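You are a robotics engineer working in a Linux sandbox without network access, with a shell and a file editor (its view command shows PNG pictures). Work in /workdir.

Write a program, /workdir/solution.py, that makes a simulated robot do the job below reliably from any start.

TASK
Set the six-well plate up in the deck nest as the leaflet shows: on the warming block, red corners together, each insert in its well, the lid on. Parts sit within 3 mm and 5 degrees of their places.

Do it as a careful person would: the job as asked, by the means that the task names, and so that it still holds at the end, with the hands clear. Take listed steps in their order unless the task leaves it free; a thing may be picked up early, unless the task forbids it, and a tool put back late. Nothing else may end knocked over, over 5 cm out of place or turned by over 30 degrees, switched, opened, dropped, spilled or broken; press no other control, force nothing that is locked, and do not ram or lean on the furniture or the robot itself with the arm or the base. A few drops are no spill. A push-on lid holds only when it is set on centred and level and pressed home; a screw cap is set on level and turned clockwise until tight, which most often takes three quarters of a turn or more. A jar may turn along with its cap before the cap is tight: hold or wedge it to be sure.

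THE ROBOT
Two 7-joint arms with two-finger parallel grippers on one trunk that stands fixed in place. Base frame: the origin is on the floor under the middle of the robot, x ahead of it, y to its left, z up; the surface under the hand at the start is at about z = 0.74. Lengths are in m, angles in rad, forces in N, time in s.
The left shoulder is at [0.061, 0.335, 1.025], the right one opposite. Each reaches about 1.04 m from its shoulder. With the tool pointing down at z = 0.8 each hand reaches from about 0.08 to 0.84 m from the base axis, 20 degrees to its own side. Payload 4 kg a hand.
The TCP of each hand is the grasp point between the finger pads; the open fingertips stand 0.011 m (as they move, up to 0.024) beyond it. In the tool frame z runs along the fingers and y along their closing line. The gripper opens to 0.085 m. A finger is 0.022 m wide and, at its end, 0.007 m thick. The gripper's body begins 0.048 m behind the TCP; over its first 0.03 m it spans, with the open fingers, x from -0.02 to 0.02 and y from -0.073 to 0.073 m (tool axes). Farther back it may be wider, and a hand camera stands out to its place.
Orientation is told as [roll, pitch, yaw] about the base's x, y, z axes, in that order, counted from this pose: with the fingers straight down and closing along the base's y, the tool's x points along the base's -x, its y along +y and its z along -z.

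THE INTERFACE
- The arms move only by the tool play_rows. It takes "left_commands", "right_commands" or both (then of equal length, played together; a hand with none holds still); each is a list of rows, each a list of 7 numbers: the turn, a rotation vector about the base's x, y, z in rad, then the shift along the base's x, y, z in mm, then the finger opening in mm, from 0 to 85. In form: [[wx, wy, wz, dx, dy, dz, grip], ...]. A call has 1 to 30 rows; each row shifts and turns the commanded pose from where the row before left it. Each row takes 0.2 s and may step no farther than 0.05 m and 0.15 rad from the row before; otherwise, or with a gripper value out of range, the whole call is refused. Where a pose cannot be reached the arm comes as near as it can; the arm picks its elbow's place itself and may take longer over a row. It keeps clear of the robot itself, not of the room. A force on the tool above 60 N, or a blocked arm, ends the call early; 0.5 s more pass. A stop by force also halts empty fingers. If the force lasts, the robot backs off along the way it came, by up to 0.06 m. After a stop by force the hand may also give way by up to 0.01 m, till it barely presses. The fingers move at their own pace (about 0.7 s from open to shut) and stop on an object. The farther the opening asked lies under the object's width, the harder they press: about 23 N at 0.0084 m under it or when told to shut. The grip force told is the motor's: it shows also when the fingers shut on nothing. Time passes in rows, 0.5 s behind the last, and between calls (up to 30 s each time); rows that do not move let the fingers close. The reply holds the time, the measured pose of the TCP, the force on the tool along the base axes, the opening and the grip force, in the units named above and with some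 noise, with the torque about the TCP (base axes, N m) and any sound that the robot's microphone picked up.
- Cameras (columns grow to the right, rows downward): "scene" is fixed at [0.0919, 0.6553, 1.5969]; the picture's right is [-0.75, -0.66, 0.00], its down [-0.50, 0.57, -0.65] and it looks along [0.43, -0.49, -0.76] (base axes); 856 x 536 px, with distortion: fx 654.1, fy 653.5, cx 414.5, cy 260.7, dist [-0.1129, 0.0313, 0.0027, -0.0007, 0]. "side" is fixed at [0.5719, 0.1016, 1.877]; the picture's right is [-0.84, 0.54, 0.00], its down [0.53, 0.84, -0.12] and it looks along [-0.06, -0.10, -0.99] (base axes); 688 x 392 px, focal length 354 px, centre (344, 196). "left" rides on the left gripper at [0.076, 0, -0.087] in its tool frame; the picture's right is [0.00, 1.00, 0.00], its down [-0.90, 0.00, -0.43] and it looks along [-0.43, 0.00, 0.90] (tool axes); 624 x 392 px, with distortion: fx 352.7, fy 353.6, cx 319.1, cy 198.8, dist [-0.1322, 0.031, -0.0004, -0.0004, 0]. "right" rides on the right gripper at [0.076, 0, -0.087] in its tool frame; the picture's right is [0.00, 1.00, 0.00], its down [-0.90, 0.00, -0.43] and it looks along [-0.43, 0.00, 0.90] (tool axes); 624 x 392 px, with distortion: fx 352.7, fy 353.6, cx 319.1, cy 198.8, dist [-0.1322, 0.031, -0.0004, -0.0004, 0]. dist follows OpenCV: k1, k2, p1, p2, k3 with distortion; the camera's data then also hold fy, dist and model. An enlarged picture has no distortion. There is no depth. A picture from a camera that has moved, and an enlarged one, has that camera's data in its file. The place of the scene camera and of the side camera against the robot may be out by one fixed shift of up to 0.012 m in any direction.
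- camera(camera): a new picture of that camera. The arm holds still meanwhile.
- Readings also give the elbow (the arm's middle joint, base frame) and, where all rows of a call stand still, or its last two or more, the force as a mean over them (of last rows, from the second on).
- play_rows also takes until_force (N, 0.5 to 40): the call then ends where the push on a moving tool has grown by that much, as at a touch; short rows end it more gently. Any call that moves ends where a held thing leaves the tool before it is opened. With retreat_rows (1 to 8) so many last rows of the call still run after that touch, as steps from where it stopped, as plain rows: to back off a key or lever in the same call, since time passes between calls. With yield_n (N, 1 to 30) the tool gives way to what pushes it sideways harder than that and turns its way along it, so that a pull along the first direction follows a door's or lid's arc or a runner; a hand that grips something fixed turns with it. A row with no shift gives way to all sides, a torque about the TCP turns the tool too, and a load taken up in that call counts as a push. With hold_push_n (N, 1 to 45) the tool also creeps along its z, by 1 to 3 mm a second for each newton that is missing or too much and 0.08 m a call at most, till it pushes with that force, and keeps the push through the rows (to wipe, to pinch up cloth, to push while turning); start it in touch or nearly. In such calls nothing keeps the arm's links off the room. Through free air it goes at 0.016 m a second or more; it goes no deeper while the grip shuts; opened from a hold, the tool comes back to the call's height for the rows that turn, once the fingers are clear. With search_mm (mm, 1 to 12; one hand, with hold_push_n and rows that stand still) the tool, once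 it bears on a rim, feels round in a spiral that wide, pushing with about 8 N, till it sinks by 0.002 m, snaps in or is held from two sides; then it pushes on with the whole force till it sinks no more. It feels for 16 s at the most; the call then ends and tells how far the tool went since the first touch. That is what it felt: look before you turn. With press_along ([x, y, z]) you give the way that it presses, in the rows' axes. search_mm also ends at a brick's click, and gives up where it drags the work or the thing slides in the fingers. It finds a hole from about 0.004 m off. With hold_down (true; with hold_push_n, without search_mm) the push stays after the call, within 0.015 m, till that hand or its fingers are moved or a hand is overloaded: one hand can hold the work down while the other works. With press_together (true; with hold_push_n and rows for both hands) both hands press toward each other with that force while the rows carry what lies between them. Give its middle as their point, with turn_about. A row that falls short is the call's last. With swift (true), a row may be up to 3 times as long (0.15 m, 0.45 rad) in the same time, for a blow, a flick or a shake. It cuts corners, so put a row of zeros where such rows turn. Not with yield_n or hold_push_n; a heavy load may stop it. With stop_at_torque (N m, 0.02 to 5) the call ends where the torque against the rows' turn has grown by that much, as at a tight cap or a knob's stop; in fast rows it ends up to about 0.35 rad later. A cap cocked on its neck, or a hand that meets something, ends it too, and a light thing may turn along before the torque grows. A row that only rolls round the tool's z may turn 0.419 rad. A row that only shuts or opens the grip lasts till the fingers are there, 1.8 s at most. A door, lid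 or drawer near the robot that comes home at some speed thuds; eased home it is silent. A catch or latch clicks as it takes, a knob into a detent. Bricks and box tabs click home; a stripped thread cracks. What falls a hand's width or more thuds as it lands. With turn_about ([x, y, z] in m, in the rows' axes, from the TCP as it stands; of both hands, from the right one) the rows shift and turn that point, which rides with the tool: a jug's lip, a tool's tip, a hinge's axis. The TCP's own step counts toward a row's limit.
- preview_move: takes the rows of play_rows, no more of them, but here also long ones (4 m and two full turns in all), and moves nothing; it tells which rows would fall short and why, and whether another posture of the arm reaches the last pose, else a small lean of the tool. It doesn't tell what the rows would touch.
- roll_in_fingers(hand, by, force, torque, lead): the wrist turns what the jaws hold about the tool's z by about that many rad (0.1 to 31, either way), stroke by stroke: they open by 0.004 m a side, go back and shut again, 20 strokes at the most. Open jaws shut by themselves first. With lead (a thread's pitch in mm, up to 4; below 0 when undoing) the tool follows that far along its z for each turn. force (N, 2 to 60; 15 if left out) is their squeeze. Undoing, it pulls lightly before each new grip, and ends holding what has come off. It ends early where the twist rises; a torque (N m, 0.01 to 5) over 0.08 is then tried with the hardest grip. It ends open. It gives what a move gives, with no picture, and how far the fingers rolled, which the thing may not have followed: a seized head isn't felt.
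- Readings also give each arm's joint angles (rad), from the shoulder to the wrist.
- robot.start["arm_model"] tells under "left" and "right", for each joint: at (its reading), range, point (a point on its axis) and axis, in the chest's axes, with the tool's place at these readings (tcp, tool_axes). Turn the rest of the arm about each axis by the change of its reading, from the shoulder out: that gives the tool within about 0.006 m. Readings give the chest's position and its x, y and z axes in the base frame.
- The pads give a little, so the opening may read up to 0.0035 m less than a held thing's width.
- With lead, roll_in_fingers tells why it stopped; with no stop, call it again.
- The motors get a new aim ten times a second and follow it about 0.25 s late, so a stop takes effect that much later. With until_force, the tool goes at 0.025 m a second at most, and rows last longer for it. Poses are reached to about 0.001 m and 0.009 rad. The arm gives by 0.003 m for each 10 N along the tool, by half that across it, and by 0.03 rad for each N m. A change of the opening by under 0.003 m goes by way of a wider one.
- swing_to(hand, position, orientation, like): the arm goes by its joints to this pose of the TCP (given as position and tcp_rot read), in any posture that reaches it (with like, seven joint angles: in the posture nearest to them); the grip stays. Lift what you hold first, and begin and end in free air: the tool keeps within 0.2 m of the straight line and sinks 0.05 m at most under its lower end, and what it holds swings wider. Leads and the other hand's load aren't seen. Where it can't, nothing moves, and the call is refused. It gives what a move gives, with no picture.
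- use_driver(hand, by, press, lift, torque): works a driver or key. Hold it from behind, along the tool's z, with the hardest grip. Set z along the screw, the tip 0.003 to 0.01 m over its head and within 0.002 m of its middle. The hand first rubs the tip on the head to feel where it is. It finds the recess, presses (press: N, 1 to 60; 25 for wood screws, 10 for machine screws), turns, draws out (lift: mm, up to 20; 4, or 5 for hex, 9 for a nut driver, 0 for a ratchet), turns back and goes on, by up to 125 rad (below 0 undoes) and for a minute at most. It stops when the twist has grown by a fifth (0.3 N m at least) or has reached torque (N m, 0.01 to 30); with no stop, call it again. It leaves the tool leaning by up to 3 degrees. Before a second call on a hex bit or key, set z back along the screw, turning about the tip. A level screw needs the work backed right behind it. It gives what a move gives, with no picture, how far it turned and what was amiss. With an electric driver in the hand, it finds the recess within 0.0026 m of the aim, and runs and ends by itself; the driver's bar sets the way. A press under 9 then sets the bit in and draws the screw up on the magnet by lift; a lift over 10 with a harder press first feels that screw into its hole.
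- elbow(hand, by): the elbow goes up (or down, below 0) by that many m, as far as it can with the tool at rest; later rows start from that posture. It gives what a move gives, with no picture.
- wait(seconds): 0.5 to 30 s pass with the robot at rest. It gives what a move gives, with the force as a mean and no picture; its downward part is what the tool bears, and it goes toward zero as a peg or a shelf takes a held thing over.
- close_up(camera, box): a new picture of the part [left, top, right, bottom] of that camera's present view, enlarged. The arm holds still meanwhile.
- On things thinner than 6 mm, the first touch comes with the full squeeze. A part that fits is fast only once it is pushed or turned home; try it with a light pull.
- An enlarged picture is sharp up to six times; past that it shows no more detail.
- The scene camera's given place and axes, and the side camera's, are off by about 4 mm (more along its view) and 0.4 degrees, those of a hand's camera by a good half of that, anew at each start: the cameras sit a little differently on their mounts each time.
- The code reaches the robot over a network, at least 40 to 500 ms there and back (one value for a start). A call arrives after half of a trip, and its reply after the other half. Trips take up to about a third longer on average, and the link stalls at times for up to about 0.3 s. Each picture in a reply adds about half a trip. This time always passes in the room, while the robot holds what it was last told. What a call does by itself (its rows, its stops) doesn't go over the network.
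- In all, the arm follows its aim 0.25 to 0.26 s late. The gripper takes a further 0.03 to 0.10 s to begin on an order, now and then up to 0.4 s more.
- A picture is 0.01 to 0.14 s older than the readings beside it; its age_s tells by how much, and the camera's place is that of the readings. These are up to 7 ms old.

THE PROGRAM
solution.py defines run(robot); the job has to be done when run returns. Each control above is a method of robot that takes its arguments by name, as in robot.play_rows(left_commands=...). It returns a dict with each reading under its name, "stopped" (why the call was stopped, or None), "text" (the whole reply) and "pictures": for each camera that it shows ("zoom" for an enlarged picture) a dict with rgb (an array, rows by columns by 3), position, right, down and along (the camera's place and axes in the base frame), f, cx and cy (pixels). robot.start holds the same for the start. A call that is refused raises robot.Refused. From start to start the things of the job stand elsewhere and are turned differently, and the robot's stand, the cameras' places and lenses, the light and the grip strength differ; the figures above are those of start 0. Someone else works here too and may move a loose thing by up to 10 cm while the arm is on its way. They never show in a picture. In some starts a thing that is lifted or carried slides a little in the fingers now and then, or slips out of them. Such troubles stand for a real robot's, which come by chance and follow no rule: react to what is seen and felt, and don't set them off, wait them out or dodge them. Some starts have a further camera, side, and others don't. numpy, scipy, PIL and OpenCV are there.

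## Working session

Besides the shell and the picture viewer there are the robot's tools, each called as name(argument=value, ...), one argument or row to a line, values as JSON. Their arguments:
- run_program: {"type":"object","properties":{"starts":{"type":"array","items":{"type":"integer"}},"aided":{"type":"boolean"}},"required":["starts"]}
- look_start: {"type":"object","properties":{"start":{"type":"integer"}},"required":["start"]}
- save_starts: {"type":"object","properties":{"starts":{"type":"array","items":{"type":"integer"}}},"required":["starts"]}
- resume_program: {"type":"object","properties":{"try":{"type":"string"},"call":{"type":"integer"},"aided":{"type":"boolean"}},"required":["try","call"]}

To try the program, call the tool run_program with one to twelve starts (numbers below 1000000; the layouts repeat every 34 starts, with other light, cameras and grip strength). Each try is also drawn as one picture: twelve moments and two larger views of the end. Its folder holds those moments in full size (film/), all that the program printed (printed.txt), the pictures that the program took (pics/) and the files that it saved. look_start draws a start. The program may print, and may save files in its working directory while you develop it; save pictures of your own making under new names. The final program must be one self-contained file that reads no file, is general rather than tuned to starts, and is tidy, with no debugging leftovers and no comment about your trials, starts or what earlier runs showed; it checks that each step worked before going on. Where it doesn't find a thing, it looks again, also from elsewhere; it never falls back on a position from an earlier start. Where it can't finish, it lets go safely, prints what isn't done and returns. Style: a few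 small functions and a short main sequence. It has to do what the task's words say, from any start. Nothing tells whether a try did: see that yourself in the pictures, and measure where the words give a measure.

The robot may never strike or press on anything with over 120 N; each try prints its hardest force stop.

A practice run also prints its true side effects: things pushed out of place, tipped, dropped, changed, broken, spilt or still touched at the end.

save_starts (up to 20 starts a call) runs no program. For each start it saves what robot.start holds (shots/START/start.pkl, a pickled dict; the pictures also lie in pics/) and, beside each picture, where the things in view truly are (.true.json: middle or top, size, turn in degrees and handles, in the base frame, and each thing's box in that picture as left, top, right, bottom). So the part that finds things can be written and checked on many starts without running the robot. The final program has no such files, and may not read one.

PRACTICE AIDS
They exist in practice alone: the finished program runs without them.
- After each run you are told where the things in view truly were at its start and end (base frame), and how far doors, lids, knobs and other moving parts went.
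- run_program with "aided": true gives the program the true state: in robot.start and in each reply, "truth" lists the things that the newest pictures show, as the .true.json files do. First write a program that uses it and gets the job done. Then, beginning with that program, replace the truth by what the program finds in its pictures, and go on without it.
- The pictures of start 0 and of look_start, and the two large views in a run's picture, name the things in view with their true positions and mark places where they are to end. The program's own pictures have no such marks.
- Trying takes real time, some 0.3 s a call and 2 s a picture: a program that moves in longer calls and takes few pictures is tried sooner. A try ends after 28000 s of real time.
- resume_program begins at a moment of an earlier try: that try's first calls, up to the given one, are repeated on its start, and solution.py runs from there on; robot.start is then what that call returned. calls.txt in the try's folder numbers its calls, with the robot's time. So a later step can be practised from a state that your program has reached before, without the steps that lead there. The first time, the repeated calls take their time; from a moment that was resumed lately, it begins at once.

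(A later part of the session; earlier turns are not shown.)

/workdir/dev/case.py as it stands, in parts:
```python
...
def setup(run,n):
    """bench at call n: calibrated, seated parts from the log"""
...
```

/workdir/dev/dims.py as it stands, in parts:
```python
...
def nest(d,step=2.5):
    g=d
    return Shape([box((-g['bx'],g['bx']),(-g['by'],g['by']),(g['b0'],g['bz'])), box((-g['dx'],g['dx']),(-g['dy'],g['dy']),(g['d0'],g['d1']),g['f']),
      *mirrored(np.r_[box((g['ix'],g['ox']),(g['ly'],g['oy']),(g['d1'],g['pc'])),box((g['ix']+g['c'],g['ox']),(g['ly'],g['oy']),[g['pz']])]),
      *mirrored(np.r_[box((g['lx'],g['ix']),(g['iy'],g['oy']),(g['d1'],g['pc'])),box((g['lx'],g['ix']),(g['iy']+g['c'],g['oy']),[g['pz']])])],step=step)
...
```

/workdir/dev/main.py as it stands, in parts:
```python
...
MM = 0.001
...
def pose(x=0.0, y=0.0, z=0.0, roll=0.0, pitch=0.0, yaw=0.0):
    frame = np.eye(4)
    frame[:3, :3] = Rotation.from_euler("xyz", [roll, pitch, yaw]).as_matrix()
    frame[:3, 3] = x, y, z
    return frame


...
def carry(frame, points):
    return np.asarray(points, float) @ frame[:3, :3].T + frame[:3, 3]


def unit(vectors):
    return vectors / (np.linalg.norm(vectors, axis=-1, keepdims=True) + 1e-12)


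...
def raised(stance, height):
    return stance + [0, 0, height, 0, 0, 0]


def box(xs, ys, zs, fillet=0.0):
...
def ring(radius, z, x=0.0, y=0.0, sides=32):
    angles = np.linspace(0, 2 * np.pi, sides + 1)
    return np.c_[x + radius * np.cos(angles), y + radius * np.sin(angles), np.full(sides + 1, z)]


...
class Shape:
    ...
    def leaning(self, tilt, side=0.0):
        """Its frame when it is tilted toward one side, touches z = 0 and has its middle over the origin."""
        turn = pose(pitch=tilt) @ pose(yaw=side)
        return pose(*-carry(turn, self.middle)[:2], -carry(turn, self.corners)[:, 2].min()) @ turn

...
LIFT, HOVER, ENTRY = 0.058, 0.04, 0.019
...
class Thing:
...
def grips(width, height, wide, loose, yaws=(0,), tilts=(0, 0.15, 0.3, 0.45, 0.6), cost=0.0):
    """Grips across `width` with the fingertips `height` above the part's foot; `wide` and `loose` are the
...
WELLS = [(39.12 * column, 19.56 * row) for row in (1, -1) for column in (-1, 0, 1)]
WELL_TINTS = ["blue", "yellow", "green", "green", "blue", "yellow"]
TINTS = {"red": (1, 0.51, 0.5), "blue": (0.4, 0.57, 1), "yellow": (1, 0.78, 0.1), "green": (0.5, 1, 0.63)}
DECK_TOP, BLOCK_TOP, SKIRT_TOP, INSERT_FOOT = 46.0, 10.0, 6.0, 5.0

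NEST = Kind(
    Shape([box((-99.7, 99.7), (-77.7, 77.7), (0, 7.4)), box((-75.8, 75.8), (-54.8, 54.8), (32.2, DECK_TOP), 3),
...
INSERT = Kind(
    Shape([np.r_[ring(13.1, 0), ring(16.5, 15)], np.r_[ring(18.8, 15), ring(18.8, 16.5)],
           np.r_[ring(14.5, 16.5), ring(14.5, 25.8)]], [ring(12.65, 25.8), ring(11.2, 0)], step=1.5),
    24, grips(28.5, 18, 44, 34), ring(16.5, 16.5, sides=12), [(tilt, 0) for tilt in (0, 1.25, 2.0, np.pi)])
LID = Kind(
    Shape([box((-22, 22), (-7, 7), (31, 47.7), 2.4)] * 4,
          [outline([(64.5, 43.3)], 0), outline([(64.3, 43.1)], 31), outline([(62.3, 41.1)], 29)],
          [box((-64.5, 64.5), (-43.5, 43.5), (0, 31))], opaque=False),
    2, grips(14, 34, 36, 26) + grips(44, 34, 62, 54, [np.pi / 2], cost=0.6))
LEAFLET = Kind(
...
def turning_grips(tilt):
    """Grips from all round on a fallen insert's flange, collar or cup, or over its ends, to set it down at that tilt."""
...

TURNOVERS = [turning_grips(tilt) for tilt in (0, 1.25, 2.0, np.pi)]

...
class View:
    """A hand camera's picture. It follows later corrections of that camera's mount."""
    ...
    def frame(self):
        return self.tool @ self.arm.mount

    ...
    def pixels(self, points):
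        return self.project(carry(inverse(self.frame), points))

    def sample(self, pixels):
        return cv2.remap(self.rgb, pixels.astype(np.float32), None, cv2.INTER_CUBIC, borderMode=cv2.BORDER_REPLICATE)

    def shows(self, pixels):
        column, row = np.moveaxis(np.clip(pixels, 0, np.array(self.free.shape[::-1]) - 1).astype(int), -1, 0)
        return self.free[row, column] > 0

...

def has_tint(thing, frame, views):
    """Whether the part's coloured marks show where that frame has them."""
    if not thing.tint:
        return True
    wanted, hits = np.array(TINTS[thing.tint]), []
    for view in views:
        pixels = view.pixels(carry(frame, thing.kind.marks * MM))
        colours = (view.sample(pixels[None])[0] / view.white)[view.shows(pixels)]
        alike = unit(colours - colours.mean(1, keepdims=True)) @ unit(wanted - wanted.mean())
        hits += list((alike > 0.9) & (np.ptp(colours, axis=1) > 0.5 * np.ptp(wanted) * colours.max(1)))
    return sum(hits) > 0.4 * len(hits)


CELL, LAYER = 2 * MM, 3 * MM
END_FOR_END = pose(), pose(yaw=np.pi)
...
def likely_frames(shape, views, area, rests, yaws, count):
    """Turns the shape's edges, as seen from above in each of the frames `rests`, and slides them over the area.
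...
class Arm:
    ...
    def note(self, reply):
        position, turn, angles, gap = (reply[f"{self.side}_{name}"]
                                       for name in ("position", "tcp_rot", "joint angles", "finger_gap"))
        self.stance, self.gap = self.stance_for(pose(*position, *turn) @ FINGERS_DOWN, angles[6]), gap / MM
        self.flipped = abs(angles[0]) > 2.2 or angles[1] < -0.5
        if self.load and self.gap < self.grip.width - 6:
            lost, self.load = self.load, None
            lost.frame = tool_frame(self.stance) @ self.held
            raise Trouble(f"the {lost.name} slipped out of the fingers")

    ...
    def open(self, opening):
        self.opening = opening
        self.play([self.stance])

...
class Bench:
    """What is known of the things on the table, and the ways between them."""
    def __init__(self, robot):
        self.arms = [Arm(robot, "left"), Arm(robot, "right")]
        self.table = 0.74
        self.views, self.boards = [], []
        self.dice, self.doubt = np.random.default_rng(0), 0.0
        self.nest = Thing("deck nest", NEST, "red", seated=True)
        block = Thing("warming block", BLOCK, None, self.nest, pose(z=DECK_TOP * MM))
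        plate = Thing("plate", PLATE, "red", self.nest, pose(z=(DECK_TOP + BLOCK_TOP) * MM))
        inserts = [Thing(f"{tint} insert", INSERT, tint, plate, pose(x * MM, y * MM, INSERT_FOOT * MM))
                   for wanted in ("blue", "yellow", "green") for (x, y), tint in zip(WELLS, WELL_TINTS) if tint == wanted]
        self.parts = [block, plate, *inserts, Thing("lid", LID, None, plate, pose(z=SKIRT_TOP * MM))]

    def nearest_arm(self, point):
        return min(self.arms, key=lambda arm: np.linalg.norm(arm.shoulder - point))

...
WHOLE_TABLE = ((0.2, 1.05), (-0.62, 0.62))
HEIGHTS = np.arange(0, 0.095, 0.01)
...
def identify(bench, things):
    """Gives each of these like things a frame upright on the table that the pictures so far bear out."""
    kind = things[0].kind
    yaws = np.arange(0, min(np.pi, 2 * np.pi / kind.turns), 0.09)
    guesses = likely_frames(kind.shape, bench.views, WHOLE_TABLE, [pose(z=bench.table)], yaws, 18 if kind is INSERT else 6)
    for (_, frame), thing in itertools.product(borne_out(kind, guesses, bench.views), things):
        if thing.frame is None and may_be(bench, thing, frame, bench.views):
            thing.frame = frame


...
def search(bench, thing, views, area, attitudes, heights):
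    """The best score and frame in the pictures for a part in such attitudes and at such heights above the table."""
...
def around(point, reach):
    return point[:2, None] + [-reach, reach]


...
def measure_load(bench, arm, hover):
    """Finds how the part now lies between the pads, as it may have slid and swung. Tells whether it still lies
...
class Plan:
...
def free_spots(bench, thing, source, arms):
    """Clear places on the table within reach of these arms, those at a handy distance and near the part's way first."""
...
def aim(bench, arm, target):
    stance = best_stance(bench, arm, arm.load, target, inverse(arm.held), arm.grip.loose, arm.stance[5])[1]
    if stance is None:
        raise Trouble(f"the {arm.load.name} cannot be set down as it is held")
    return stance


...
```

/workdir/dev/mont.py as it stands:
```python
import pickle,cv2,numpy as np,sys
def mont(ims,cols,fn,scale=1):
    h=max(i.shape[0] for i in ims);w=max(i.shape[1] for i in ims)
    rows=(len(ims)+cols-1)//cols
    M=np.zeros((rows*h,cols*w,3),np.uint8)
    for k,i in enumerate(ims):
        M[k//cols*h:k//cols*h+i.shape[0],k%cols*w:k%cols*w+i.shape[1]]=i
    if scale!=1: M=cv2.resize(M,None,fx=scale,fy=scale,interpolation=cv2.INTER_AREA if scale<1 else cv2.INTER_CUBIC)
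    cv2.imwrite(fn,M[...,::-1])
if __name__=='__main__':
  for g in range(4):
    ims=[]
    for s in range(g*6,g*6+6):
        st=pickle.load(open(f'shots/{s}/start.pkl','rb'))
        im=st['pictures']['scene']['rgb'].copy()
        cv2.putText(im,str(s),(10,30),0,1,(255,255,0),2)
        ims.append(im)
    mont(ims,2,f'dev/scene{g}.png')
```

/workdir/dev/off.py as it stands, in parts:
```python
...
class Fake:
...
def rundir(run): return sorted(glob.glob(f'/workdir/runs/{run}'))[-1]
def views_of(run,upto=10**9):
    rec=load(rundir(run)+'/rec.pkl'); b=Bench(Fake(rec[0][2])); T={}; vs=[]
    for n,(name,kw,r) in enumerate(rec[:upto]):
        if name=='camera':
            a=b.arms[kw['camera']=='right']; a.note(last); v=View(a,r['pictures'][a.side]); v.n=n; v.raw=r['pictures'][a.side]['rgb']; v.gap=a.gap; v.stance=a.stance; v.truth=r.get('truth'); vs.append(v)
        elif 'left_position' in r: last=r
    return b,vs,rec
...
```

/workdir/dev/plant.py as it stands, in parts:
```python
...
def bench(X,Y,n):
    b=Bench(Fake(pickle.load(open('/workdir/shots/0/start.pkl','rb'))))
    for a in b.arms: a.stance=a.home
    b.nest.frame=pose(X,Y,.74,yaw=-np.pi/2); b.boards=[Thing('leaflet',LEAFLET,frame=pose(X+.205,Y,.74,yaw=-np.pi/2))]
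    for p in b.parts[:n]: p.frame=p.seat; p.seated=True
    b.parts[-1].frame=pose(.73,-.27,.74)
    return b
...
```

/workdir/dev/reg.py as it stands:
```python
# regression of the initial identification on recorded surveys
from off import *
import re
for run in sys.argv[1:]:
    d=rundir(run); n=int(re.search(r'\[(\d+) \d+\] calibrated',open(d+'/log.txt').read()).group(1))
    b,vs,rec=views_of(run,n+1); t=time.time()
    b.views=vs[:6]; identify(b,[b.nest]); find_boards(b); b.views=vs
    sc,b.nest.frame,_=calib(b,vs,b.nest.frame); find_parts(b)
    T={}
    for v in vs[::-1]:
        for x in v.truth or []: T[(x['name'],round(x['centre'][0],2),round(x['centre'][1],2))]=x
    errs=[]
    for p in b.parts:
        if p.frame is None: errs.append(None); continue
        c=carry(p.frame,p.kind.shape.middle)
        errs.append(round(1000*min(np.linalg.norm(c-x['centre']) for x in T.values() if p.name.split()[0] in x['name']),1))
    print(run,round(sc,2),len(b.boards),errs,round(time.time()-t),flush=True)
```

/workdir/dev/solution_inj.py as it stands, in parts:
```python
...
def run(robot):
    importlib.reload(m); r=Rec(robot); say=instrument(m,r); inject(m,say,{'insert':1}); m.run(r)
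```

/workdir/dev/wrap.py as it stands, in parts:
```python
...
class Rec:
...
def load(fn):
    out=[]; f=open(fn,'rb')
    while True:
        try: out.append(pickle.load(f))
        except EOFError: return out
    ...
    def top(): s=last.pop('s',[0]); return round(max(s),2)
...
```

```bash
cd /workdir/dev; cat off.py; cat > kn.py <<'EOF'
from off import *
import re
for run in ['023_start34','023_start48','023_start49','023_start50','023_start51','023_start52','025_start39','025_start44','025_start46','021_start35','021_start37','021_start40']:
    d=rundir(run); n=int(re.search(r'\[(\d+) \d+\] calibrated',open(d+'/log.txt').read()).group(1))
    b,vs,rec=views_of(run,n+1)
    out=[]
    for v in vs:
        for x in v.truth or []:
            if 'lid' in x['name']:
                c=np.array(x['centre']); top=np.r_[c[:2],0.74+0.0477]
                px=v.pixels(top[None])
                if v.shows(px)[0]:
                    out.append((v.sample(px[None])[0,0]/v.white))
    out=np.array(out); print(run,len(out),np.round(out.min(0)*100),np.round(out.max(0)*100), vs[0].white)
EOF
python kn.py
```

```text
import sys,time,glob; sys.path.insert(0,'/workdir/dev')
from wrap import *
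import main as m
from main import *
from mont import mont
class Fake:
    def __init__(s,start): s.start=start
def rundir(run): return sorted(glob.glob(f'/workdir/runs/{run}'))[-1]
def views_of(run,upto=10**9):
    rec=load(rundir(run)+'/rec.pkl'); b=Bench(Fake(rec[0][2])); T={}; vs=[]
    for n,(name,kw,r) in enumerate(rec[:upto]):
        if name=='camera':
            a=b.arms[kw['camera']=='right']; a.note(last); v=View(a,r['pictures'][a.side]); v.n=n; v.raw=r['pictures'][a.side]['rgb']; v.gap=a.gap; v.stance=a.stance; v.truth=r.get('truth'); vs.append(v)
        elif 'left_position' in r: last=r
    return b,vs,rec
def calib(b,vs,nest,shape=None,slack=[0.01, 0.01, 0.02 * MM, 1e-4, 1e-4, 0.05],reaches=(12,8,5,3,2,1.5,1.5)):
    def place(change, view):
        mount = pose(*change.reshape(3, 6)[b.arms.index(view.arm)])
        return view.frame @ inverse(mount) @ inverse(view.frame) @ nest @ pose(*change[12:])
    score, change = fit(shape or NEST.shape, vs, place, ([3 * MM] * 3 + [0.007] * 3) * 2 + slack, reaches)
    for arm, mount in zip(b.arms, change.reshape(3, 6)): arm.mount = arm.mount @ pose(*mount)
    return score,nest@pose(*change[12:]),change
def draw(view,shape,frame,sc=2,col=(0,255,0),im=None):
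    if im is None: im=cv2.resize(view.raw,None,fx=sc,fy=sc,interpolation=cv2.INTER_CUBIC)
    idx=shape.seen_from(carry(inverse(frame),view.frame[:3,3])); U=view.pixels(carry(frame,shape.points[idx])); U=U[view.shows(U)]
    for u in U: cv2.circle(im,tuple(((u+.5)*sc-.5).round().astype(int)),0 if sc<4 else 1,col,-1)
    return im
def crop(view,shape,frame,sc=3,size=600):
    im=draw(view,shape,frame,sc); c=(view.pixels(carry(frame,(shape.low+shape.high)/2))*sc)
    return cv2.getRectSubPix(im,(size,size),(round(c[0])+.5,round(c[1])+.5))
def yaw(f): return np.degrees(np.arctan2(f[1,0],f[0,0]))
def show(f): return f"({f[0,3]*1000:.1f},{f[1,3]*1000:.1f},{f[2,3]*1000:.1f},{yaw(f):.1f})"
023_start34 4 [57.0 56.0 58.0] [60.0 60.0 62.0] [122.9 135.4 144.1]
023_start48 5 [49.0 48.0 50.0] [59.0 59.0 60.0] [124.5 135.8 142.4]
023_start49 5 [56.0 55.0 57.0] [64.0 63.0 65.0] [150.4 151.8 153.2]
023_start50 4 [47.0 47.0 48.0] [59.0 59.0 61.0] [114.6 110.4 105.5]
023_start51 5 [53.0 52.0 53.0] [63.0 63.0 64.0] [117.8 126.7 138.4]
023_start52 4 [48.0 47.0 48.0] [66.0 66.0 68.0] [126.0 123.0 118.2]
025_start39 12 [46.0 46.0 47.0] [67.0 67.0 69.0] [102.3 105.0 104.5]
025_start44 6 [49.0 47.0 49.0] [76.0 77.0 80.0] [123.5 121.0 118.1]
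025_start46 5 [49.0 49.0 50.0] [63.0 64.0 66.0] [114.1 112.6 106.9]
021_start35 5 [49.0 49.0 51.0] [57.0 55.0 58.0] [123.2 122.4 120.5]
021_start37 9 [45.0 44.0 46.0] [62.0 61.0 63.0] [130.2 124.4 117.9]
021_start40 4 [50.0 51.0 53.0] [63.0 62.0 65.0] [117.0 122.6 127.1]
```

```bash
cd /workdir/dev; cat > t1.py <<'EOF'
from case import *
b,t,vs=setup('025_start44',555)
print(t.name,[v.n for v in vs])
mont([v.raw for v in vs[-6:]],2,'a.png')
EOF
python t1.py; sed -n '/^\[5[0-9][0-9] /,$p' ../runs/025_start44/log.txt | head -60
```

```text
lid [523, 533, 536, 547, 550, 554]
[502 300]   measure lid 0.42 (631.0,-147.7,740.0 y26.7 t0.0) d [ 0.2 -0.3 -0.0] err[ 0.0  0.3 -0.1] t0
[502 300]   lost []
[502 307]   search 3 4 1 0.73 0.73 (400.2,-17.3,741.5 y66.0 t0.4) err[ 0.1 -0.2  1.4] t0
[510 316]   search 2 4 10 0.81 0.81 (399.6,-17.6,739.5 y-119.0 t0.5) err[-0.4 -0.5 -0.6] t0
[510 316] found green insert (399.6,-17.4,739.5 y-118.9 t0.0) err[-0.4 -0.4 -0.6] t0
[510 318] PLAN green insert (399.6,-17.4,739.5 y-118.9 t0.0) right cost 2.09 0.0 28.5 [399.6 -17.4 781.0  -0.0   0.0 -13.9] -> (539.5,109.9,801.0 y-89.9 t0.0)
[513 318]   measure green insert 0.71 (399.7,-17.3,739.5 y-119.3 t0.0) d [0.1 0.2 0.0] err[-0.3 -0.3 -0.6] t0
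[523 319]   load 0.59 shift 0.4 [ 0.0  0.0 -0.6] gap 29.0 err[ 0.4 -0.3 -0.9] t0  t0.7)
[526 319]   sink 1 touch [-0.8  0.9  1.7 -0.2  0.2  0.1] [0.1, 0.0, 0.3] [-0.05, -0.03, 0.02]
[527 319]   sink 1 touch [-0.4  1.1 -0.7 -0.2  0.2  0.1] [-0.2, -0.6, -0.1] [-0.01, -0.05, -0.01]
[530 319]   let go [539.5 111.9 895.9   0.3   0.5 -44.9]
[533 320]   measure blue insert 0.77 (578.4,110.8,801.0 y-89.7 t0.0) d [-0.2  0.9 -0.0] err[-0.6 -0.2 -0.1] t0
[533 320]   measure blue insert 0.81 (539.1,71.0,801.0 y-89.8 t0.0) d [-0.5  0.3 -0.0] err[ 0.1  0.0 -0.1] t0
[533 320]   measure yellow insert 0.82 (578.2,69.8,801.0 y-90.2 t0.0) d [-0.5 -1.0  0.0] err[ 0.2 -0.2 -0.1] t0
[533 320]   measure yellow insert 0.77 (538.1,31.5,801.0 y-90.5 t0.0) d [-1.5 -0.2  0.0] err[ 0.1 -0.5 -0.1] t0
[533 320]   measure green insert 0.76 (578.0,32.2,801.0 y-91.4 t0.0) d [-0.8  0.5 -0.0] err[-0.0 -0.8 -0.1] t0
[533 321]   measure green insert 0.86 (538.9,110.9,801.0 y-89.0 t0.0) d [-0.6  1.0  0.0] err[-0.1 -0.1 -0.1] t0
[533 321]   seated [1, 1, 1, 1, 1, 1, 1, 1, 0]
[533 321] PLAN lid (630.8,-147.4,740.0 y26.5 t0.0) right cost 0.7 0.0 14 [ 630.8 -147.4  798.1   -0.0   -0.0 -153.5] -> (559.2,70.8,802.0 y-89.9 t0.0)
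[536 321]   measure lid 0.87 (631.1,-147.5,740.0 y26.5 t0.0) d [ 0.2 -0.1 -0.0] err[ 0.1  0.5 -0.1] t0
[542 321] DROPPED lid [556.5  36.3 920.3  -0.0   0.0 -97.9]
[543 321] PRINT Trying again: the lid slipped out of the fingers.
[554 322]   lost []
[554 323]   search 3 1 1 0 0.0 None 
[554 373]   search 3 13 10 0.38 0.38 (559.1,71.2,799.0 y-89.7 t1.4) err[ 34.6 122.1  24.8] t37
[563 389]   search 3 13 10 0.28 0.0 None 
[582 389]   lost []
[582 395]   search 6 1 1 0.34 0.34 (603.6,-446.0,748.0 y3.9 t4.1) err[  77.2 -394.2  -26.2] t37
[589 408]   search 2 13 10 0.28 0.0 None 
[589 465]   search 6 13 10 0.49 0.49 (551.5,93.3,828.9 y-90.7 t12.6) err[ 27.8 139.2  54.2] t37
[599 477]   search 3 13 10 0.33 0.33 (561.1,61.8,804.7 y88.8 t9.5) err[ 39.1 110.2  30.2] t37
[624 478]   lost []
[624 483]   search 8 1 1 0.37 0.37 (603.2,-447.4,749.2 y-178.5 t3.3) err[  78.5 -397.8  -25.0] t37
[630 494]   search 2 13 10 0.32 0.32 (632.8,-463.8,781.5 y2.0 t12.9) err[ 107.8 -418.1    6.7] t37
[630 561]   search 8 13 10 0.5 0.49 (563.6,75.0,765.5 y-90.2 t2.5) err[ 38.2 127.0  -8.6] t37
[640 580]   search 3 13 10 0.25 0.0 None 
[640 580] PRINT Trying again: the lid is not to be seen.
[659 581]   lost []
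[659 588]   search 6 1 1 0.35 0.35 (602.9,-435.0,765.2 y3.1 t3.2) err[  76.7 -384.6   -9.0] t37
[666 604]   search 2 13 10 0.28 0.0 None 
[666 669]   search 6 13 10 0.5 0.5 (560.7,86.5,812.7 y90.6 t8.3) err[ 34.8 140.8  38.3] t37
[676 685]   search 3 13 10 0.33 0.33 (557.5,59.6,818.1 y89.6 t15.0) err[ 38.7 110.0  43.2] t37
[701 686]   lost []
[701 691]   search 8 1 1 0.45 0.45 (603.7,-456.9,741.8 y-177.8 t3.1) err[  78.6 -407.2  -32.4] t37
[707 702]   search 2 13 10 0.3 0.0 None 
[707 757]   search 8 13 10 0.49 0.47 (563.5,75.0,765.5 y-90.2 t2.1) err[ 38.2 126.8  -8.7] t37
[717 776]   search 3 13 10 0.26 0.0 None 
[717 776] PRINT Trying again: the lid is not to be seen.
[736 777]   lost []
[736 783]   search 6 1 1 0.34 0.34 (603.2,-436.7,762.3 y2.9 t3.0) err[  77.2 -386.5  -11.9] t37
[743 796]   search 2 13 10 0.28 0.0 None 
[743 853]   search 6 13 10 0.48 0.48 (551.7,93.4,829.3 y-90.6 t12.4) err[ 28.0 139.5  54.6] t37
[753 869]   search 3 13 10 0.33 0.33 (560.9,62.1,805.6 y88.6 t9.4) err[ 39.0 110.8  31.1] t37
[778 870]   lost []
[778 875]   search 8 1 1 0.38 0.38 (603.7,-445.7,752.2 y-178.5 t3.6) err[  79.0 -396.2  -22.0] t37
[784 891]   search 2 13 10 0.3 0.0 None 
[784 958]   search 8 13 10 0.48 0.48 (563.4,74.7,765.9 y-90.2 t2.5) err[ 38.1 126.7  -8.2] t37
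[794 976]   search 3 13 10 0.24 0.0 None 
[794 976] PRINT Trying again: the lid is not to be seen.
[795 977] PRINT Not in place: lid
```

View /workdir/dev/a.png

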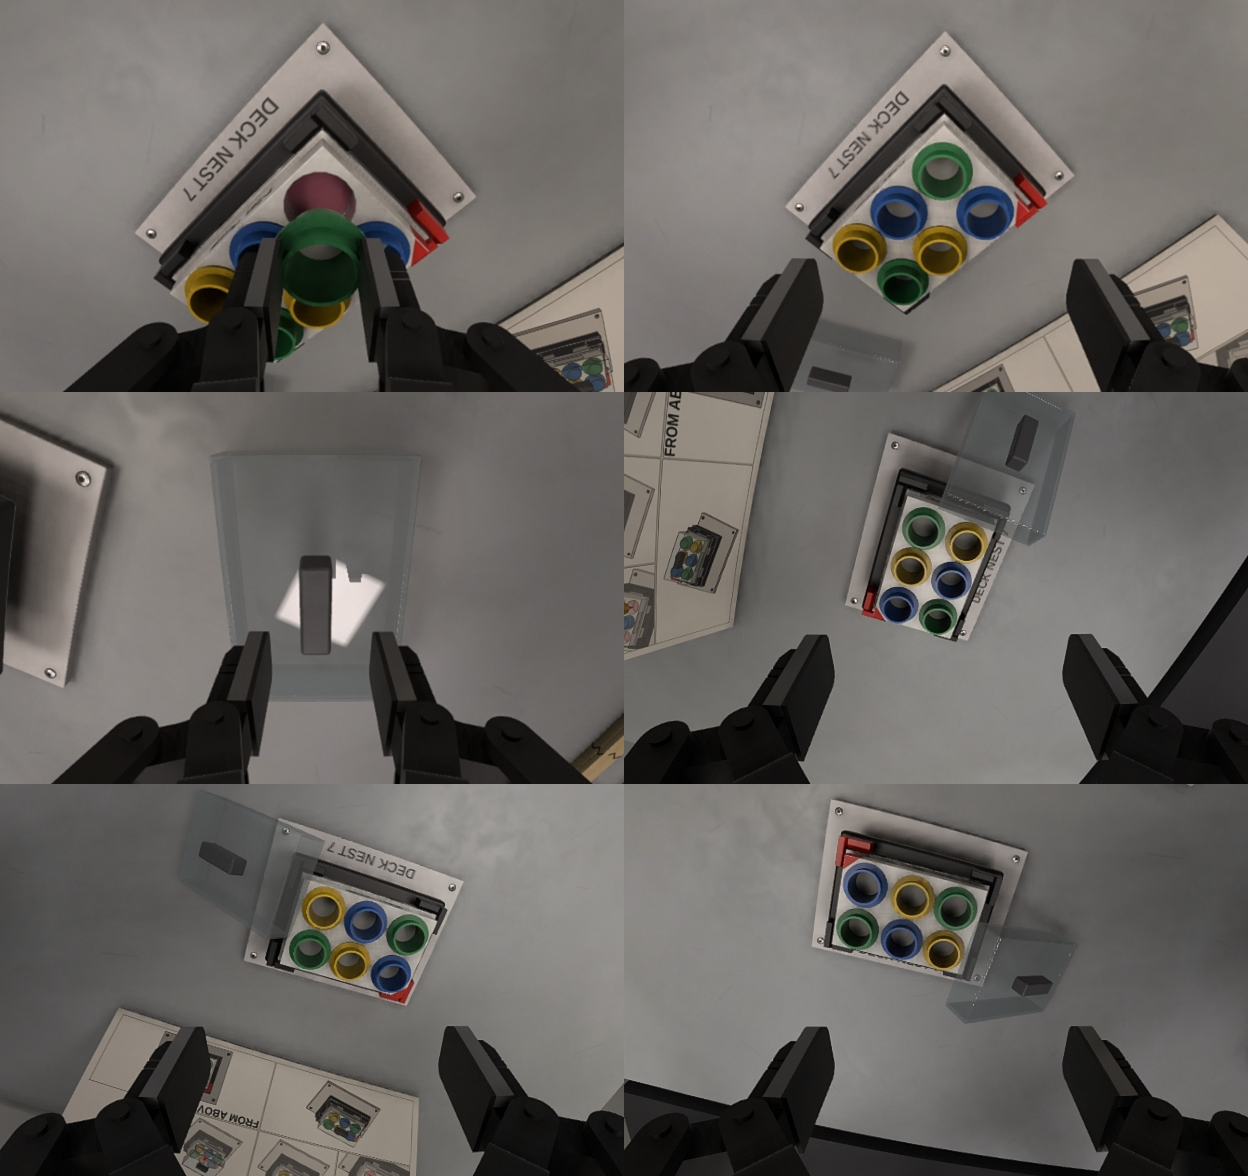

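```bash
cd /workdir/dev; cat > kn.py <<'EOF'
from off import *
import re
marks=np.array([(x,0,40) for x in (-14,0,14)])*MM
runs=[d.split('/')[-2] for d in sorted(glob.glob('/workdir/runs/0*/rec.pkl'))]
for run in runs[-40:]:
    d=rundir(run); rec=load(d+'/rec.pkl'); b=Bench(Fake(rec[0][2])); out=[]
    for n,(name,kw,r) in enumerate(rec):
        if name=='camera':
            for x in r.get('truth') or []:
                if 'lid' in x['name'] and x['tilt']<3:
                    a=b.arms[kw['camera']=='right']; a.note(last); v=View(a,r['pictures'][a.side])
                    c=np.array(x['centre']); yawk=[k for k in x if 'turn' in k or 'yaw' in k][0]
                    F=pose(*c,yaw=np.radians(x[yawk]))@pose(*-LID.shape.middle)
                    px=v.pixels(carry(F,marks)); ok=v.shows(px)
                    if ok.all():
                        col=v.sample(px[None])[0]/v.white
                        out.append((np.median(col.max(1)),np.median(np.ptp(col,axis=1)/col.max(1)),n))
        elif 'left_position' in r: last=r
    del rec
    if out:
        out=np.array(out); i=out[:,0].argmax(); print(run,len(out),'max',round(out[i,0],2),int(out[i,2]),'sat',round(out[:,1].max(),2),'last',np.round(out[-4:,0]*100),flush=True)
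EOF
python kn.py
```

```text
013_start3 20 max 0.73 307 sat 0.04 last [34.0 34.0 34.0 73.0]
013_start4 12 max 0.79 379 sat 0.06 last [71.0 67.0 34.0 72.0]
013_start5 31 max 0.78 90 sat 0.05 last [49.0 42.0 27.0 61.0]
013_start6 9 max 0.6 295 sat 0.04 last [56.0 57.0 31.0 60.0]
013_start7 22 max 0.82 17 sat 0.05 last [37.0 53.0 34.0 69.0]
014_start10 15 max 0.67 17 sat 0.06 last [65.0 22.0 22.0 59.0]
014_start11 22 max 0.82 14 sat 0.04 last [65.0 36.0 36.0 74.0]
014_start13 9 max 0.75 277 sat 0.05 last [75.0 28.0 29.0 58.0]
014_start14 10 max 0.74 294 sat 0.04 last [74.0 34.0 35.0 74.0]
014_start15 9 max 0.64 20 sat 0.04 last [64.0 33.0 34.0 61.0]
014_start16 12 max 0.72 329 sat 0.05 last [35.0 37.0 36.0 64.0]
014_start8 6 max 0.74 323 sat 0.03 last [40.0 36.0 37.0 74.0]
014_start9 15 max 0.73 329 sat 0.04 last [56.0 32.0 36.0 73.0]
016_start20 42 max 0.61 20 sat 0.04 last [47.0 50.0 49.0 46.0]
016_start36 25 max 0.72 159 sat 0.04 last [60.0 52.0 59.0 56.0]
017_start20 29 max 0.61 20 sat 0.04 last [49.0 46.0 48.0 48.0]
017_start36 31 max 0.74 585 sat 0.05 last [74.0 33.0 32.0 63.0]
017_start39 52 max 0.69 29 sat 0.07 last [60.0 55.0 61.0 39.0]
018_start39 34 max 0.7 29 sat 0.05 last [50.0 59.0 65.0 60.0]
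018_start41 73 max 0.87 659 sat 0.05 last [72.0 36.0 34.0 67.0]
018_start44 38 max 0.78 205 sat 0.05 last [73.0 53.0 64.0 67.0]
018_start46 184 max 0.71 623 sat 0.05 last [70.0 68.0 64.0 69.0]
020_start12 15 max 0.73 310 sat 0.04 last [65.0 35.0 36.0 69.0]
020_start20 15 max 0.64 343 sat 0.05 last [63.0 32.0 33.0 64.0]
020_start4 23 max 0.72 421 sat 0.05 last [72.0 70.0 71.0 68.0]
020_start46 18 max 0.73 343 sat 0.04 last [66.0 64.0 73.0 44.0]
021_start35 11 max 0.68 358 sat 0.06 last [68.0 29.0 27.0 60.0]
021_start37 46 max 0.75 255 sat 0.05 last [44.0 27.0 26.0 58.0]
021_start40 112 max 0.66 683 sat 0.06 last [49.0 53.0 65.0 49.0]
023_start34 8 max 0.67 314 sat 0.05 last [67.0 34.0 34.0 58.0]
023_start48 12 max 0.7 307 sat 0.05 last [32.0 32.0 32.0 66.0]
023_start49 9 max 0.65 21 sat 0.05 last [63.0 38.0 40.0 65.0]
023_start50 9 max 0.73 278 sat 0.04 last [73.0 35.0 37.0 68.0]
023_start51 13 max 0.76 321 sat 0.06 last [32.0 33.0 32.0 68.0]
023_start52 8 max 0.71 280 sat 0.04 last [71.0 31.0 34.0 71.0]
024_start34 20 max 0.68 234 sat 0.06 last [34.0 33.0 33.0 59.0]
024_start49 21 max 0.68 314 sat 0.04 last [30.0 30.0 26.0 60.0]
025_start39 48 max 0.71 30 sat 0.05 last [13.0 15.0 13.0 64.0]
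025_start44 30 max 0.73 536 sat 0.05 last [45.0 40.0 30.0 73.0]
025_start46 23 max 0.65 367 sat 0.04 last [55.0 61.0 52.0 65.0]
```

```bash
cd /workdir/dev; cp main.py main_v5.py; python - <<'EOF'
s=open('main.py').read()
old=s[s.index('def has_tint('):s.index('CELL, LAYER =')]
new='''def tinted(colours, tint):
    """Which of these colours, given as shares of the picture's usual one, are of that tint."""
    saturation = np.ptp(colours, axis=1) / (colours.max(1) + 1e-9)
    if tint == "dark grey":
        return (colours.max(1) < 0.92) & (saturation < 0.15)
    wanted = np.array(TINTS[tint])
    alike = unit(colours - colours.mean(1, keepdims=True)) @ unit(wanted - wanted.mean())
    return (alike > 0.9) & (saturation > 0.5 * np.ptp(wanted))


def has_tint(thing, frame, views):
    """Whether the part's coloured marks show where that frame has them."""
    if not thing.tint:
        return True
    hits = []
    for view in views:
        pixels = view.pixels(carry(frame, thing.kind.marks * MM))
        hits += list(tinted(view.sample(pixels[None])[0] / view.white, thing.tint)[view.shows(pixels)])
    return sum(hits) > 0.4 * len(hits)


'''
s=s.replace(old,new)
s=s.replace('''    2, grips(14, 34, 36, 26) + grips(44, 34, 62, 54, [np.pi / 2], cost=0.6))''','''    2, grips(14, 34, 36, 26) + grips(44, 34, 62, 54, [np.pi / 2], cost=0.6), box((-14, 0, 14), [0], [40]))''')
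s=s.replace('Thing("lid", LID, None, plate','Thing("lid", LID, "dark grey", plate')
s=s.replace('''        self.flipped = abs(angles[0]) > 2.2 or angles[1] < -0.5
''','''        wrist_flipped = abs(angles[4]) > 1.7 or angles[5] < -0.5
        self.flipped = abs(angles[0]) > 2.2 or angles[1] < -0.5 or wrist_flipped and not self.load
''')
open('main.py','w').write(s)
EOF
cat > t1.py <<'EOF'
from case import *
F=pickle.load(open('F.pkl','rb'))
b,t,vs=setup('025_start44',555)
last=pose(.5565,.0363,.86)
t0=time.time()
s,f=search(b,t,vs[-3:],around(last[:3,3],0.15),t.kind.attitudes,HEIGHTS)
print(s,fr(f),fr(F),time.time()-t0)
b,t,vs=setup('025_start44',582)
s,f=search(b,t,vs[-6:],around(b.nest.frame[:3,3],0.15),t.kind.attitudes,HEIGHTS)
print(s,fr(f),fr(F),time.time()-t0)
s,f=search(b,t,vs[-6:],WHOLE_TABLE,t.kind.attitudes[:1],[0])
print(s,fr(f),fr(F),time.time()-t0)
EOF
python t1.py
```

```text
0.5585708486818217 (525.7,-37.5,778.9 y-93.6 t36.4) (525.7,-37.5,778.9 y-93.6 t36.4) 57.38453030586243
0.4244710532031833 (549.3,122.5,768.0 y180.0 t28.7) (525.7,-37.5,778.9 y-93.6 t36.4) 106.16828417778015
0.0 None (525.7,-37.5,778.9 y-93.6 t36.4) 110.37937068939209
```

```bash
cd /workdir/dev; awk 'length>120 {print FILENAME":"FNR": "length": "$0}' main.py; python -m pyflakes main.py 2>&1 | head; python -m pycodestyle --max-line-length=120 main.py 2>&1 | head -5
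```

```text
main.py:205: 125:     attitudes: list = field(default_factory=lambda: [(0, 0), *itertools.product((0.2, 0.4, 0.65), np.arange(4) * np.pi / 4)])
main.py:266: 121:                np.array([(-202, 42, 75), (-202, 4, 9), (202, 4, 9), (202, 42, 75)]), np.array([(0, 4, 9), (0, 42, 75)])],
main.py:271: 121:     """Grips from all round on a fallen insert's flange, collar or cup, or over its ends, to set it down at that tilt."""
main.py:275: 123:     holds += [(pose(z=12.9 * MM, pitch=np.pi / 2) @ pose(z=-2 * MM, pitch=lean, yaw=yaw), 25.8, np.pi / 2, 1.2 + abs(lean))
main.py:557: 121:             share = np.linspace(0, 1, int(max(np.linalg.norm(way[:3]) / 0.028, np.abs(way[3:]).sum() / 0.09) / pace) + 2)
main.py:611: 122:                    for wanted in ("blue", "yellow", "green") for (x, y), tint in zip(WELLS, WELL_TINTS) if tint == wanted]
main.py:618: 124:         return [other for other in [self.nest, *self.boards, *self.parts] if other is not thing and other.frame is not None]
main.py:716: 123:     guesses = likely_frames(kind.shape, bench.views, WHOLE_TABLE, [pose(z=bench.table)], yaws, 18 if kind is INSERT else 6)
main.py:797: 122:     rests = [pose(z=bench.table + height) @ kind.shape.leaning(*attitude) for attitude in attitudes for height in heights]
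main.py:798: 121:     guesses = likely_frames(kind.shape, views, area, rests, np.arange(0, 2 * np.pi, 0.4 if kind is INSERT else 0.11), 12)
main.py:960: 123:                 best = min(best, Plan(grip.cost + taking + leaving, arm, grip, stance, target), key=lambda plan: plan.cost)
main.py:971: 122:     spots = [pose(x, y, bench.table, yaw=yaw) for x in np.arange(0.36, 0.7, 0.025) for y in np.arange(-0.28, 0.29, 0.025)]
main.py:993: 125:     spots = list(itertools.islice(free_spots(bench, thing, thing.frame, [bench.nearest_arm(thing.frame[:3, 3])]), 0, 40, 13))
main.py:1037: 124:         if attempt % 3 == 0 and not any(measure_load(bench, arm, raised(aim(bench, arm, target), HOVER)) for _ in range(4)):
python3.13: No module named pyflakes
python3.13: No module named pycodestyle
```

```bash
cd /workdir/dev; python - <<'EOF'
s=open('main.py').read()
def rep(a,b):
    global s
    assert s.count(a)==1,(s.count(a),a)
    s=s.replace(a,b)
rep('''    attitudes: list = field(default_factory=lambda: [(0, 0), *itertools.product((0.2, 0.4, 0.65), np.arange(4) * np.pi / 4)])
''','''    attitudes: tuple = ((0, 0), *itertools.product((0.2, 0.4, 0.65), np.arange(4) * np.pi / 4))
''')
rep('''ring(16.5, 16.5, sides=12), [(tilt, 0) for tilt in (0, 1.25, 2.0, np.pi)])''','''ring(16.5, 16.5, sides=12), tuple((tilt, 0) for tilt in INSERT_TILTS))''')
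rep('''DECK_TOP, BLOCK_TOP, SKIRT_TOP, INSERT_FOOT = 46.0, 10.0, 6.0, 5.0
''','''DECK_TOP, BLOCK_TOP, SKIRT_TOP, INSERT_FOOT = 46.0, 10.0, 6.0, 5.0
INSERT_TILTS = 0, 1.25, 2.0, np.pi
''')
rep('''TURNOVERS = [turning_grips(tilt) for tilt in (0, 1.25, 2.0, np.pi)]''','''TURNOVERS = [turning_grips(tilt) for tilt in INSERT_TILTS]''')
rep('''               np.array([(-202, 42, 75), (-202, 4, 9), (202, 4, 9), (202, 42, 75)]), np.array([(0, 4, 9), (0, 42, 75)])],
''','''               np.array([(-202, 42, 75), (-202, 4, 9), (202, 4, 9), (202, 42, 75)]),
               np.array([(0, 4, 9), (0, 42, 75)])],
''')
rep('''    """Grips from all round on a fallen insert's flange, collar or cup, or over its ends, to set it down at that tilt."""
''','''    """Grips on a fallen insert's flange, collar or cup, or over its ends, to set it down at that tilt."""
''')
rep('''    holds += [(pose(z=12.9 * MM, pitch=np.pi / 2) @ pose(z=-2 * MM, pitch=lean, yaw=yaw), 25.8, np.pi / 2, 1.2 + abs(lean))
''','''    over_ends = pose(z=12.9 * MM, pitch=np.pi / 2)
    holds += [(over_ends @ pose(z=-2 * MM, pitch=lean, yaw=yaw), 25.8, np.pi / 2, 1.2 + abs(lean))
''')
rep('''            share = np.linspace(0, 1, int(max(np.linalg.norm(way[:3]) / 0.028, np.abs(way[3:]).sum() / 0.09) / pace) + 2)
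''','''            rows = max(np.linalg.norm(way[:3]) / 0.028, np.abs(way[3:]).sum() / 0.09) / pace
            share = np.linspace(0, 1, int(rows) + 2)
''')
rep('''                   for wanted in ("blue", "yellow", "green") for (x, y), tint in zip(WELLS, WELL_TINTS) if tint == wanted]
''','''                   for wanted in ("blue", "yellow", "green")
                   for (x, y), tint in zip(WELLS, WELL_TINTS) if tint == wanted]
''')
rep('''        return [other for other in [self.nest, *self.boards, *self.parts] if other is not thing and other.frame is not None]
''','''        things = [self.nest, *self.boards, *self.parts]
        return [other for other in things if other is not thing and other.frame is not None]
''')
rep('''    yaws = np.arange(0, min(np.pi, 2 * np.pi / kind.turns), 0.09)
    guesses = likely_frames(kind.shape, bench.views, WHOLE_TABLE, [pose(z=bench.table)], yaws, 18 if kind is INSERT else 6)
''','''    yaws, count = np.arange(0, min(np.pi, 2 * np.pi / kind.turns), 0.09), 18 if kind is INSERT else 6
    guesses = likely_frames(kind.shape, bench.views, WHOLE_TABLE, [pose(z=bench.table)], yaws, count)
''')
rep('''    rests = [pose(z=bench.table + height) @ kind.shape.leaning(*attitude) for attitude in attitudes for height in heights]
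    guesses = likely_frames(kind.shape, views, area, rests, np.arange(0, 2 * np.pi, 0.4 if kind is INSERT else 0.11), 12)
''','''    rests = [pose(z=bench.table + z) @ kind.shape.leaning(*attitude) for attitude in attitudes for z in heights]
    yaws = np.arange(0, 2 * np.pi, 0.4 if kind is INSERT else 0.11)
    guesses = likely_frames(kind.shape, views, area, rests, yaws, 12)
''')
rep('''                best = min(best, Plan(grip.cost + taking + leaving, arm, grip, stance, target), key=lambda plan: plan.cost)
''','''                if grip.cost + taking + leaving < best.cost:
                    best = Plan(grip.cost + taking + leaving, arm, grip, stance, target)
''')
rep('''    spots = [pose(x, y, bench.table, yaw=yaw) for x in np.arange(0.36, 0.7, 0.025) for y in np.arange(-0.28, 0.29, 0.025)]
''','''    spots = [pose(x, y, bench.table, yaw=yaw)
             for x in np.arange(0.36, 0.7, 0.025) for y in np.arange(-0.28, 0.29, 0.025)]
''')
rep('''    spots = list(itertools.islice(free_spots(bench, thing, thing.frame, [bench.nearest_arm(thing.frame[:3, 3])]), 0, 40, 13))
    for grips, spot in itertools.product(TURNOVERS, spots):
''','''    spots = free_spots(bench, thing, thing.frame, [bench.nearest_arm(thing.frame[:3, 3])])
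    for grips, spot in itertools.product(TURNOVERS, itertools.islice(spots, 0, 40, 13)):
''')
rep('''        if attempt % 3 == 0 and not any(measure_load(bench, arm, raised(aim(bench, arm, target), HOVER)) for _ in range(4)):
''','''        steady = (measure_load(bench, arm, raised(aim(bench, arm, target), HOVER)) for _ in range(4))
        if attempt % 3 == 0 and not any(steady):
''')
open('main.py','w').write(s)
EOF
awk 'length>120 {print FILENAME":"FNR": "length": "$0}' main.py; python -c "import main"; python reg.py 023_start34 023_start48 023_start49 023_start50 023_start51 023_start52 025_start44 025_start46 021_start40
```

```text
023_start34 0.77 2 [np.float64(0.5), np.float64(0.8), np.float64(0.2), np.float64(0.5), np.float64(0.5), np.float64(0.5), np.float64(0.4), np.float64(0.4), np.float64(0.2)] 40
023_start48 0.77 2 [np.float64(0.5), np.float64(0.3), np.float64(0.6), np.float64(0.2), np.float64(0.6), np.float64(0.6), np.float64(0.4), np.float64(0.8), np.float64(0.6)] 39
023_start49 0.76 2 [np.float64(0.7), np.float64(0.4), np.float64(0.9), np.float64(0.3), np.float64(0.2), np.float64(0.9), np.float64(0.4), np.float64(0.5), np.float64(0.2)] 30
023_start50 0.7 2 [np.float64(0.6), np.float64(0.6), np.float64(0.3), np.float64(0.4), np.float64(0.6), np.float64(0.6), np.float64(0.5), np.float64(0.4), np.float64(0.4)] 25
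023_start51 0.73 2 [np.float64(0.6), np.float64(0.8), np.float64(0.6), np.float64(0.8), np.float64(0.4), np.float64(0.7), np.float64(0.4), np.float64(0.4), np.float64(0.4)] 26
023_start52 0.71 2 [np.float64(0.6), np.float64(0.3), np.float64(0.3), np.float64(0.6), np.float64(0.4), np.float64(0.6), np.float64(0.5), np.float64(0.2), np.float64(0.3)] 25
025_start44 0.76 2 [np.float64(0.4), np.float64(0.1), np.float64(0.5), np.float64(0.7), np.float64(0.4), np.float64(0.6), np.float64(0.4), np.float64(0.2), np.float64(0.6)] 23
025_start46 0.68 1 [np.float64(0.5), np.float64(0.2), np.float64(1.0), np.float64(0.5), np.float64(0.4), np.float64(0.6), np.float64(0.5), np.float64(0.6), np.float64(0.3)] 24
021_start40 0.76 2 [np.float64(0.6), np.float64(0.3), np.float64(0.7), np.float64(0.8), np.float64(0.1), np.float64(0.3), np.float64(0.5), np.float64(0.4), np.float64(0.2)] 26
```

```bash
cd /workdir; sed "s/{'insert':1}/{'lid':1},0.5,5/" dev/solution_inj.py > solution.py; cat solution.py
```

```text
import sys; sys.path.insert(0,'/workdir/dev')
from wrap import *
import importlib, main as m
def run(robot):
    importlib.reload(m); r=Rec(robot); say=instrument(m,r); inject(m,say,{'lid':1},0.5,5); m.run(r)
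```

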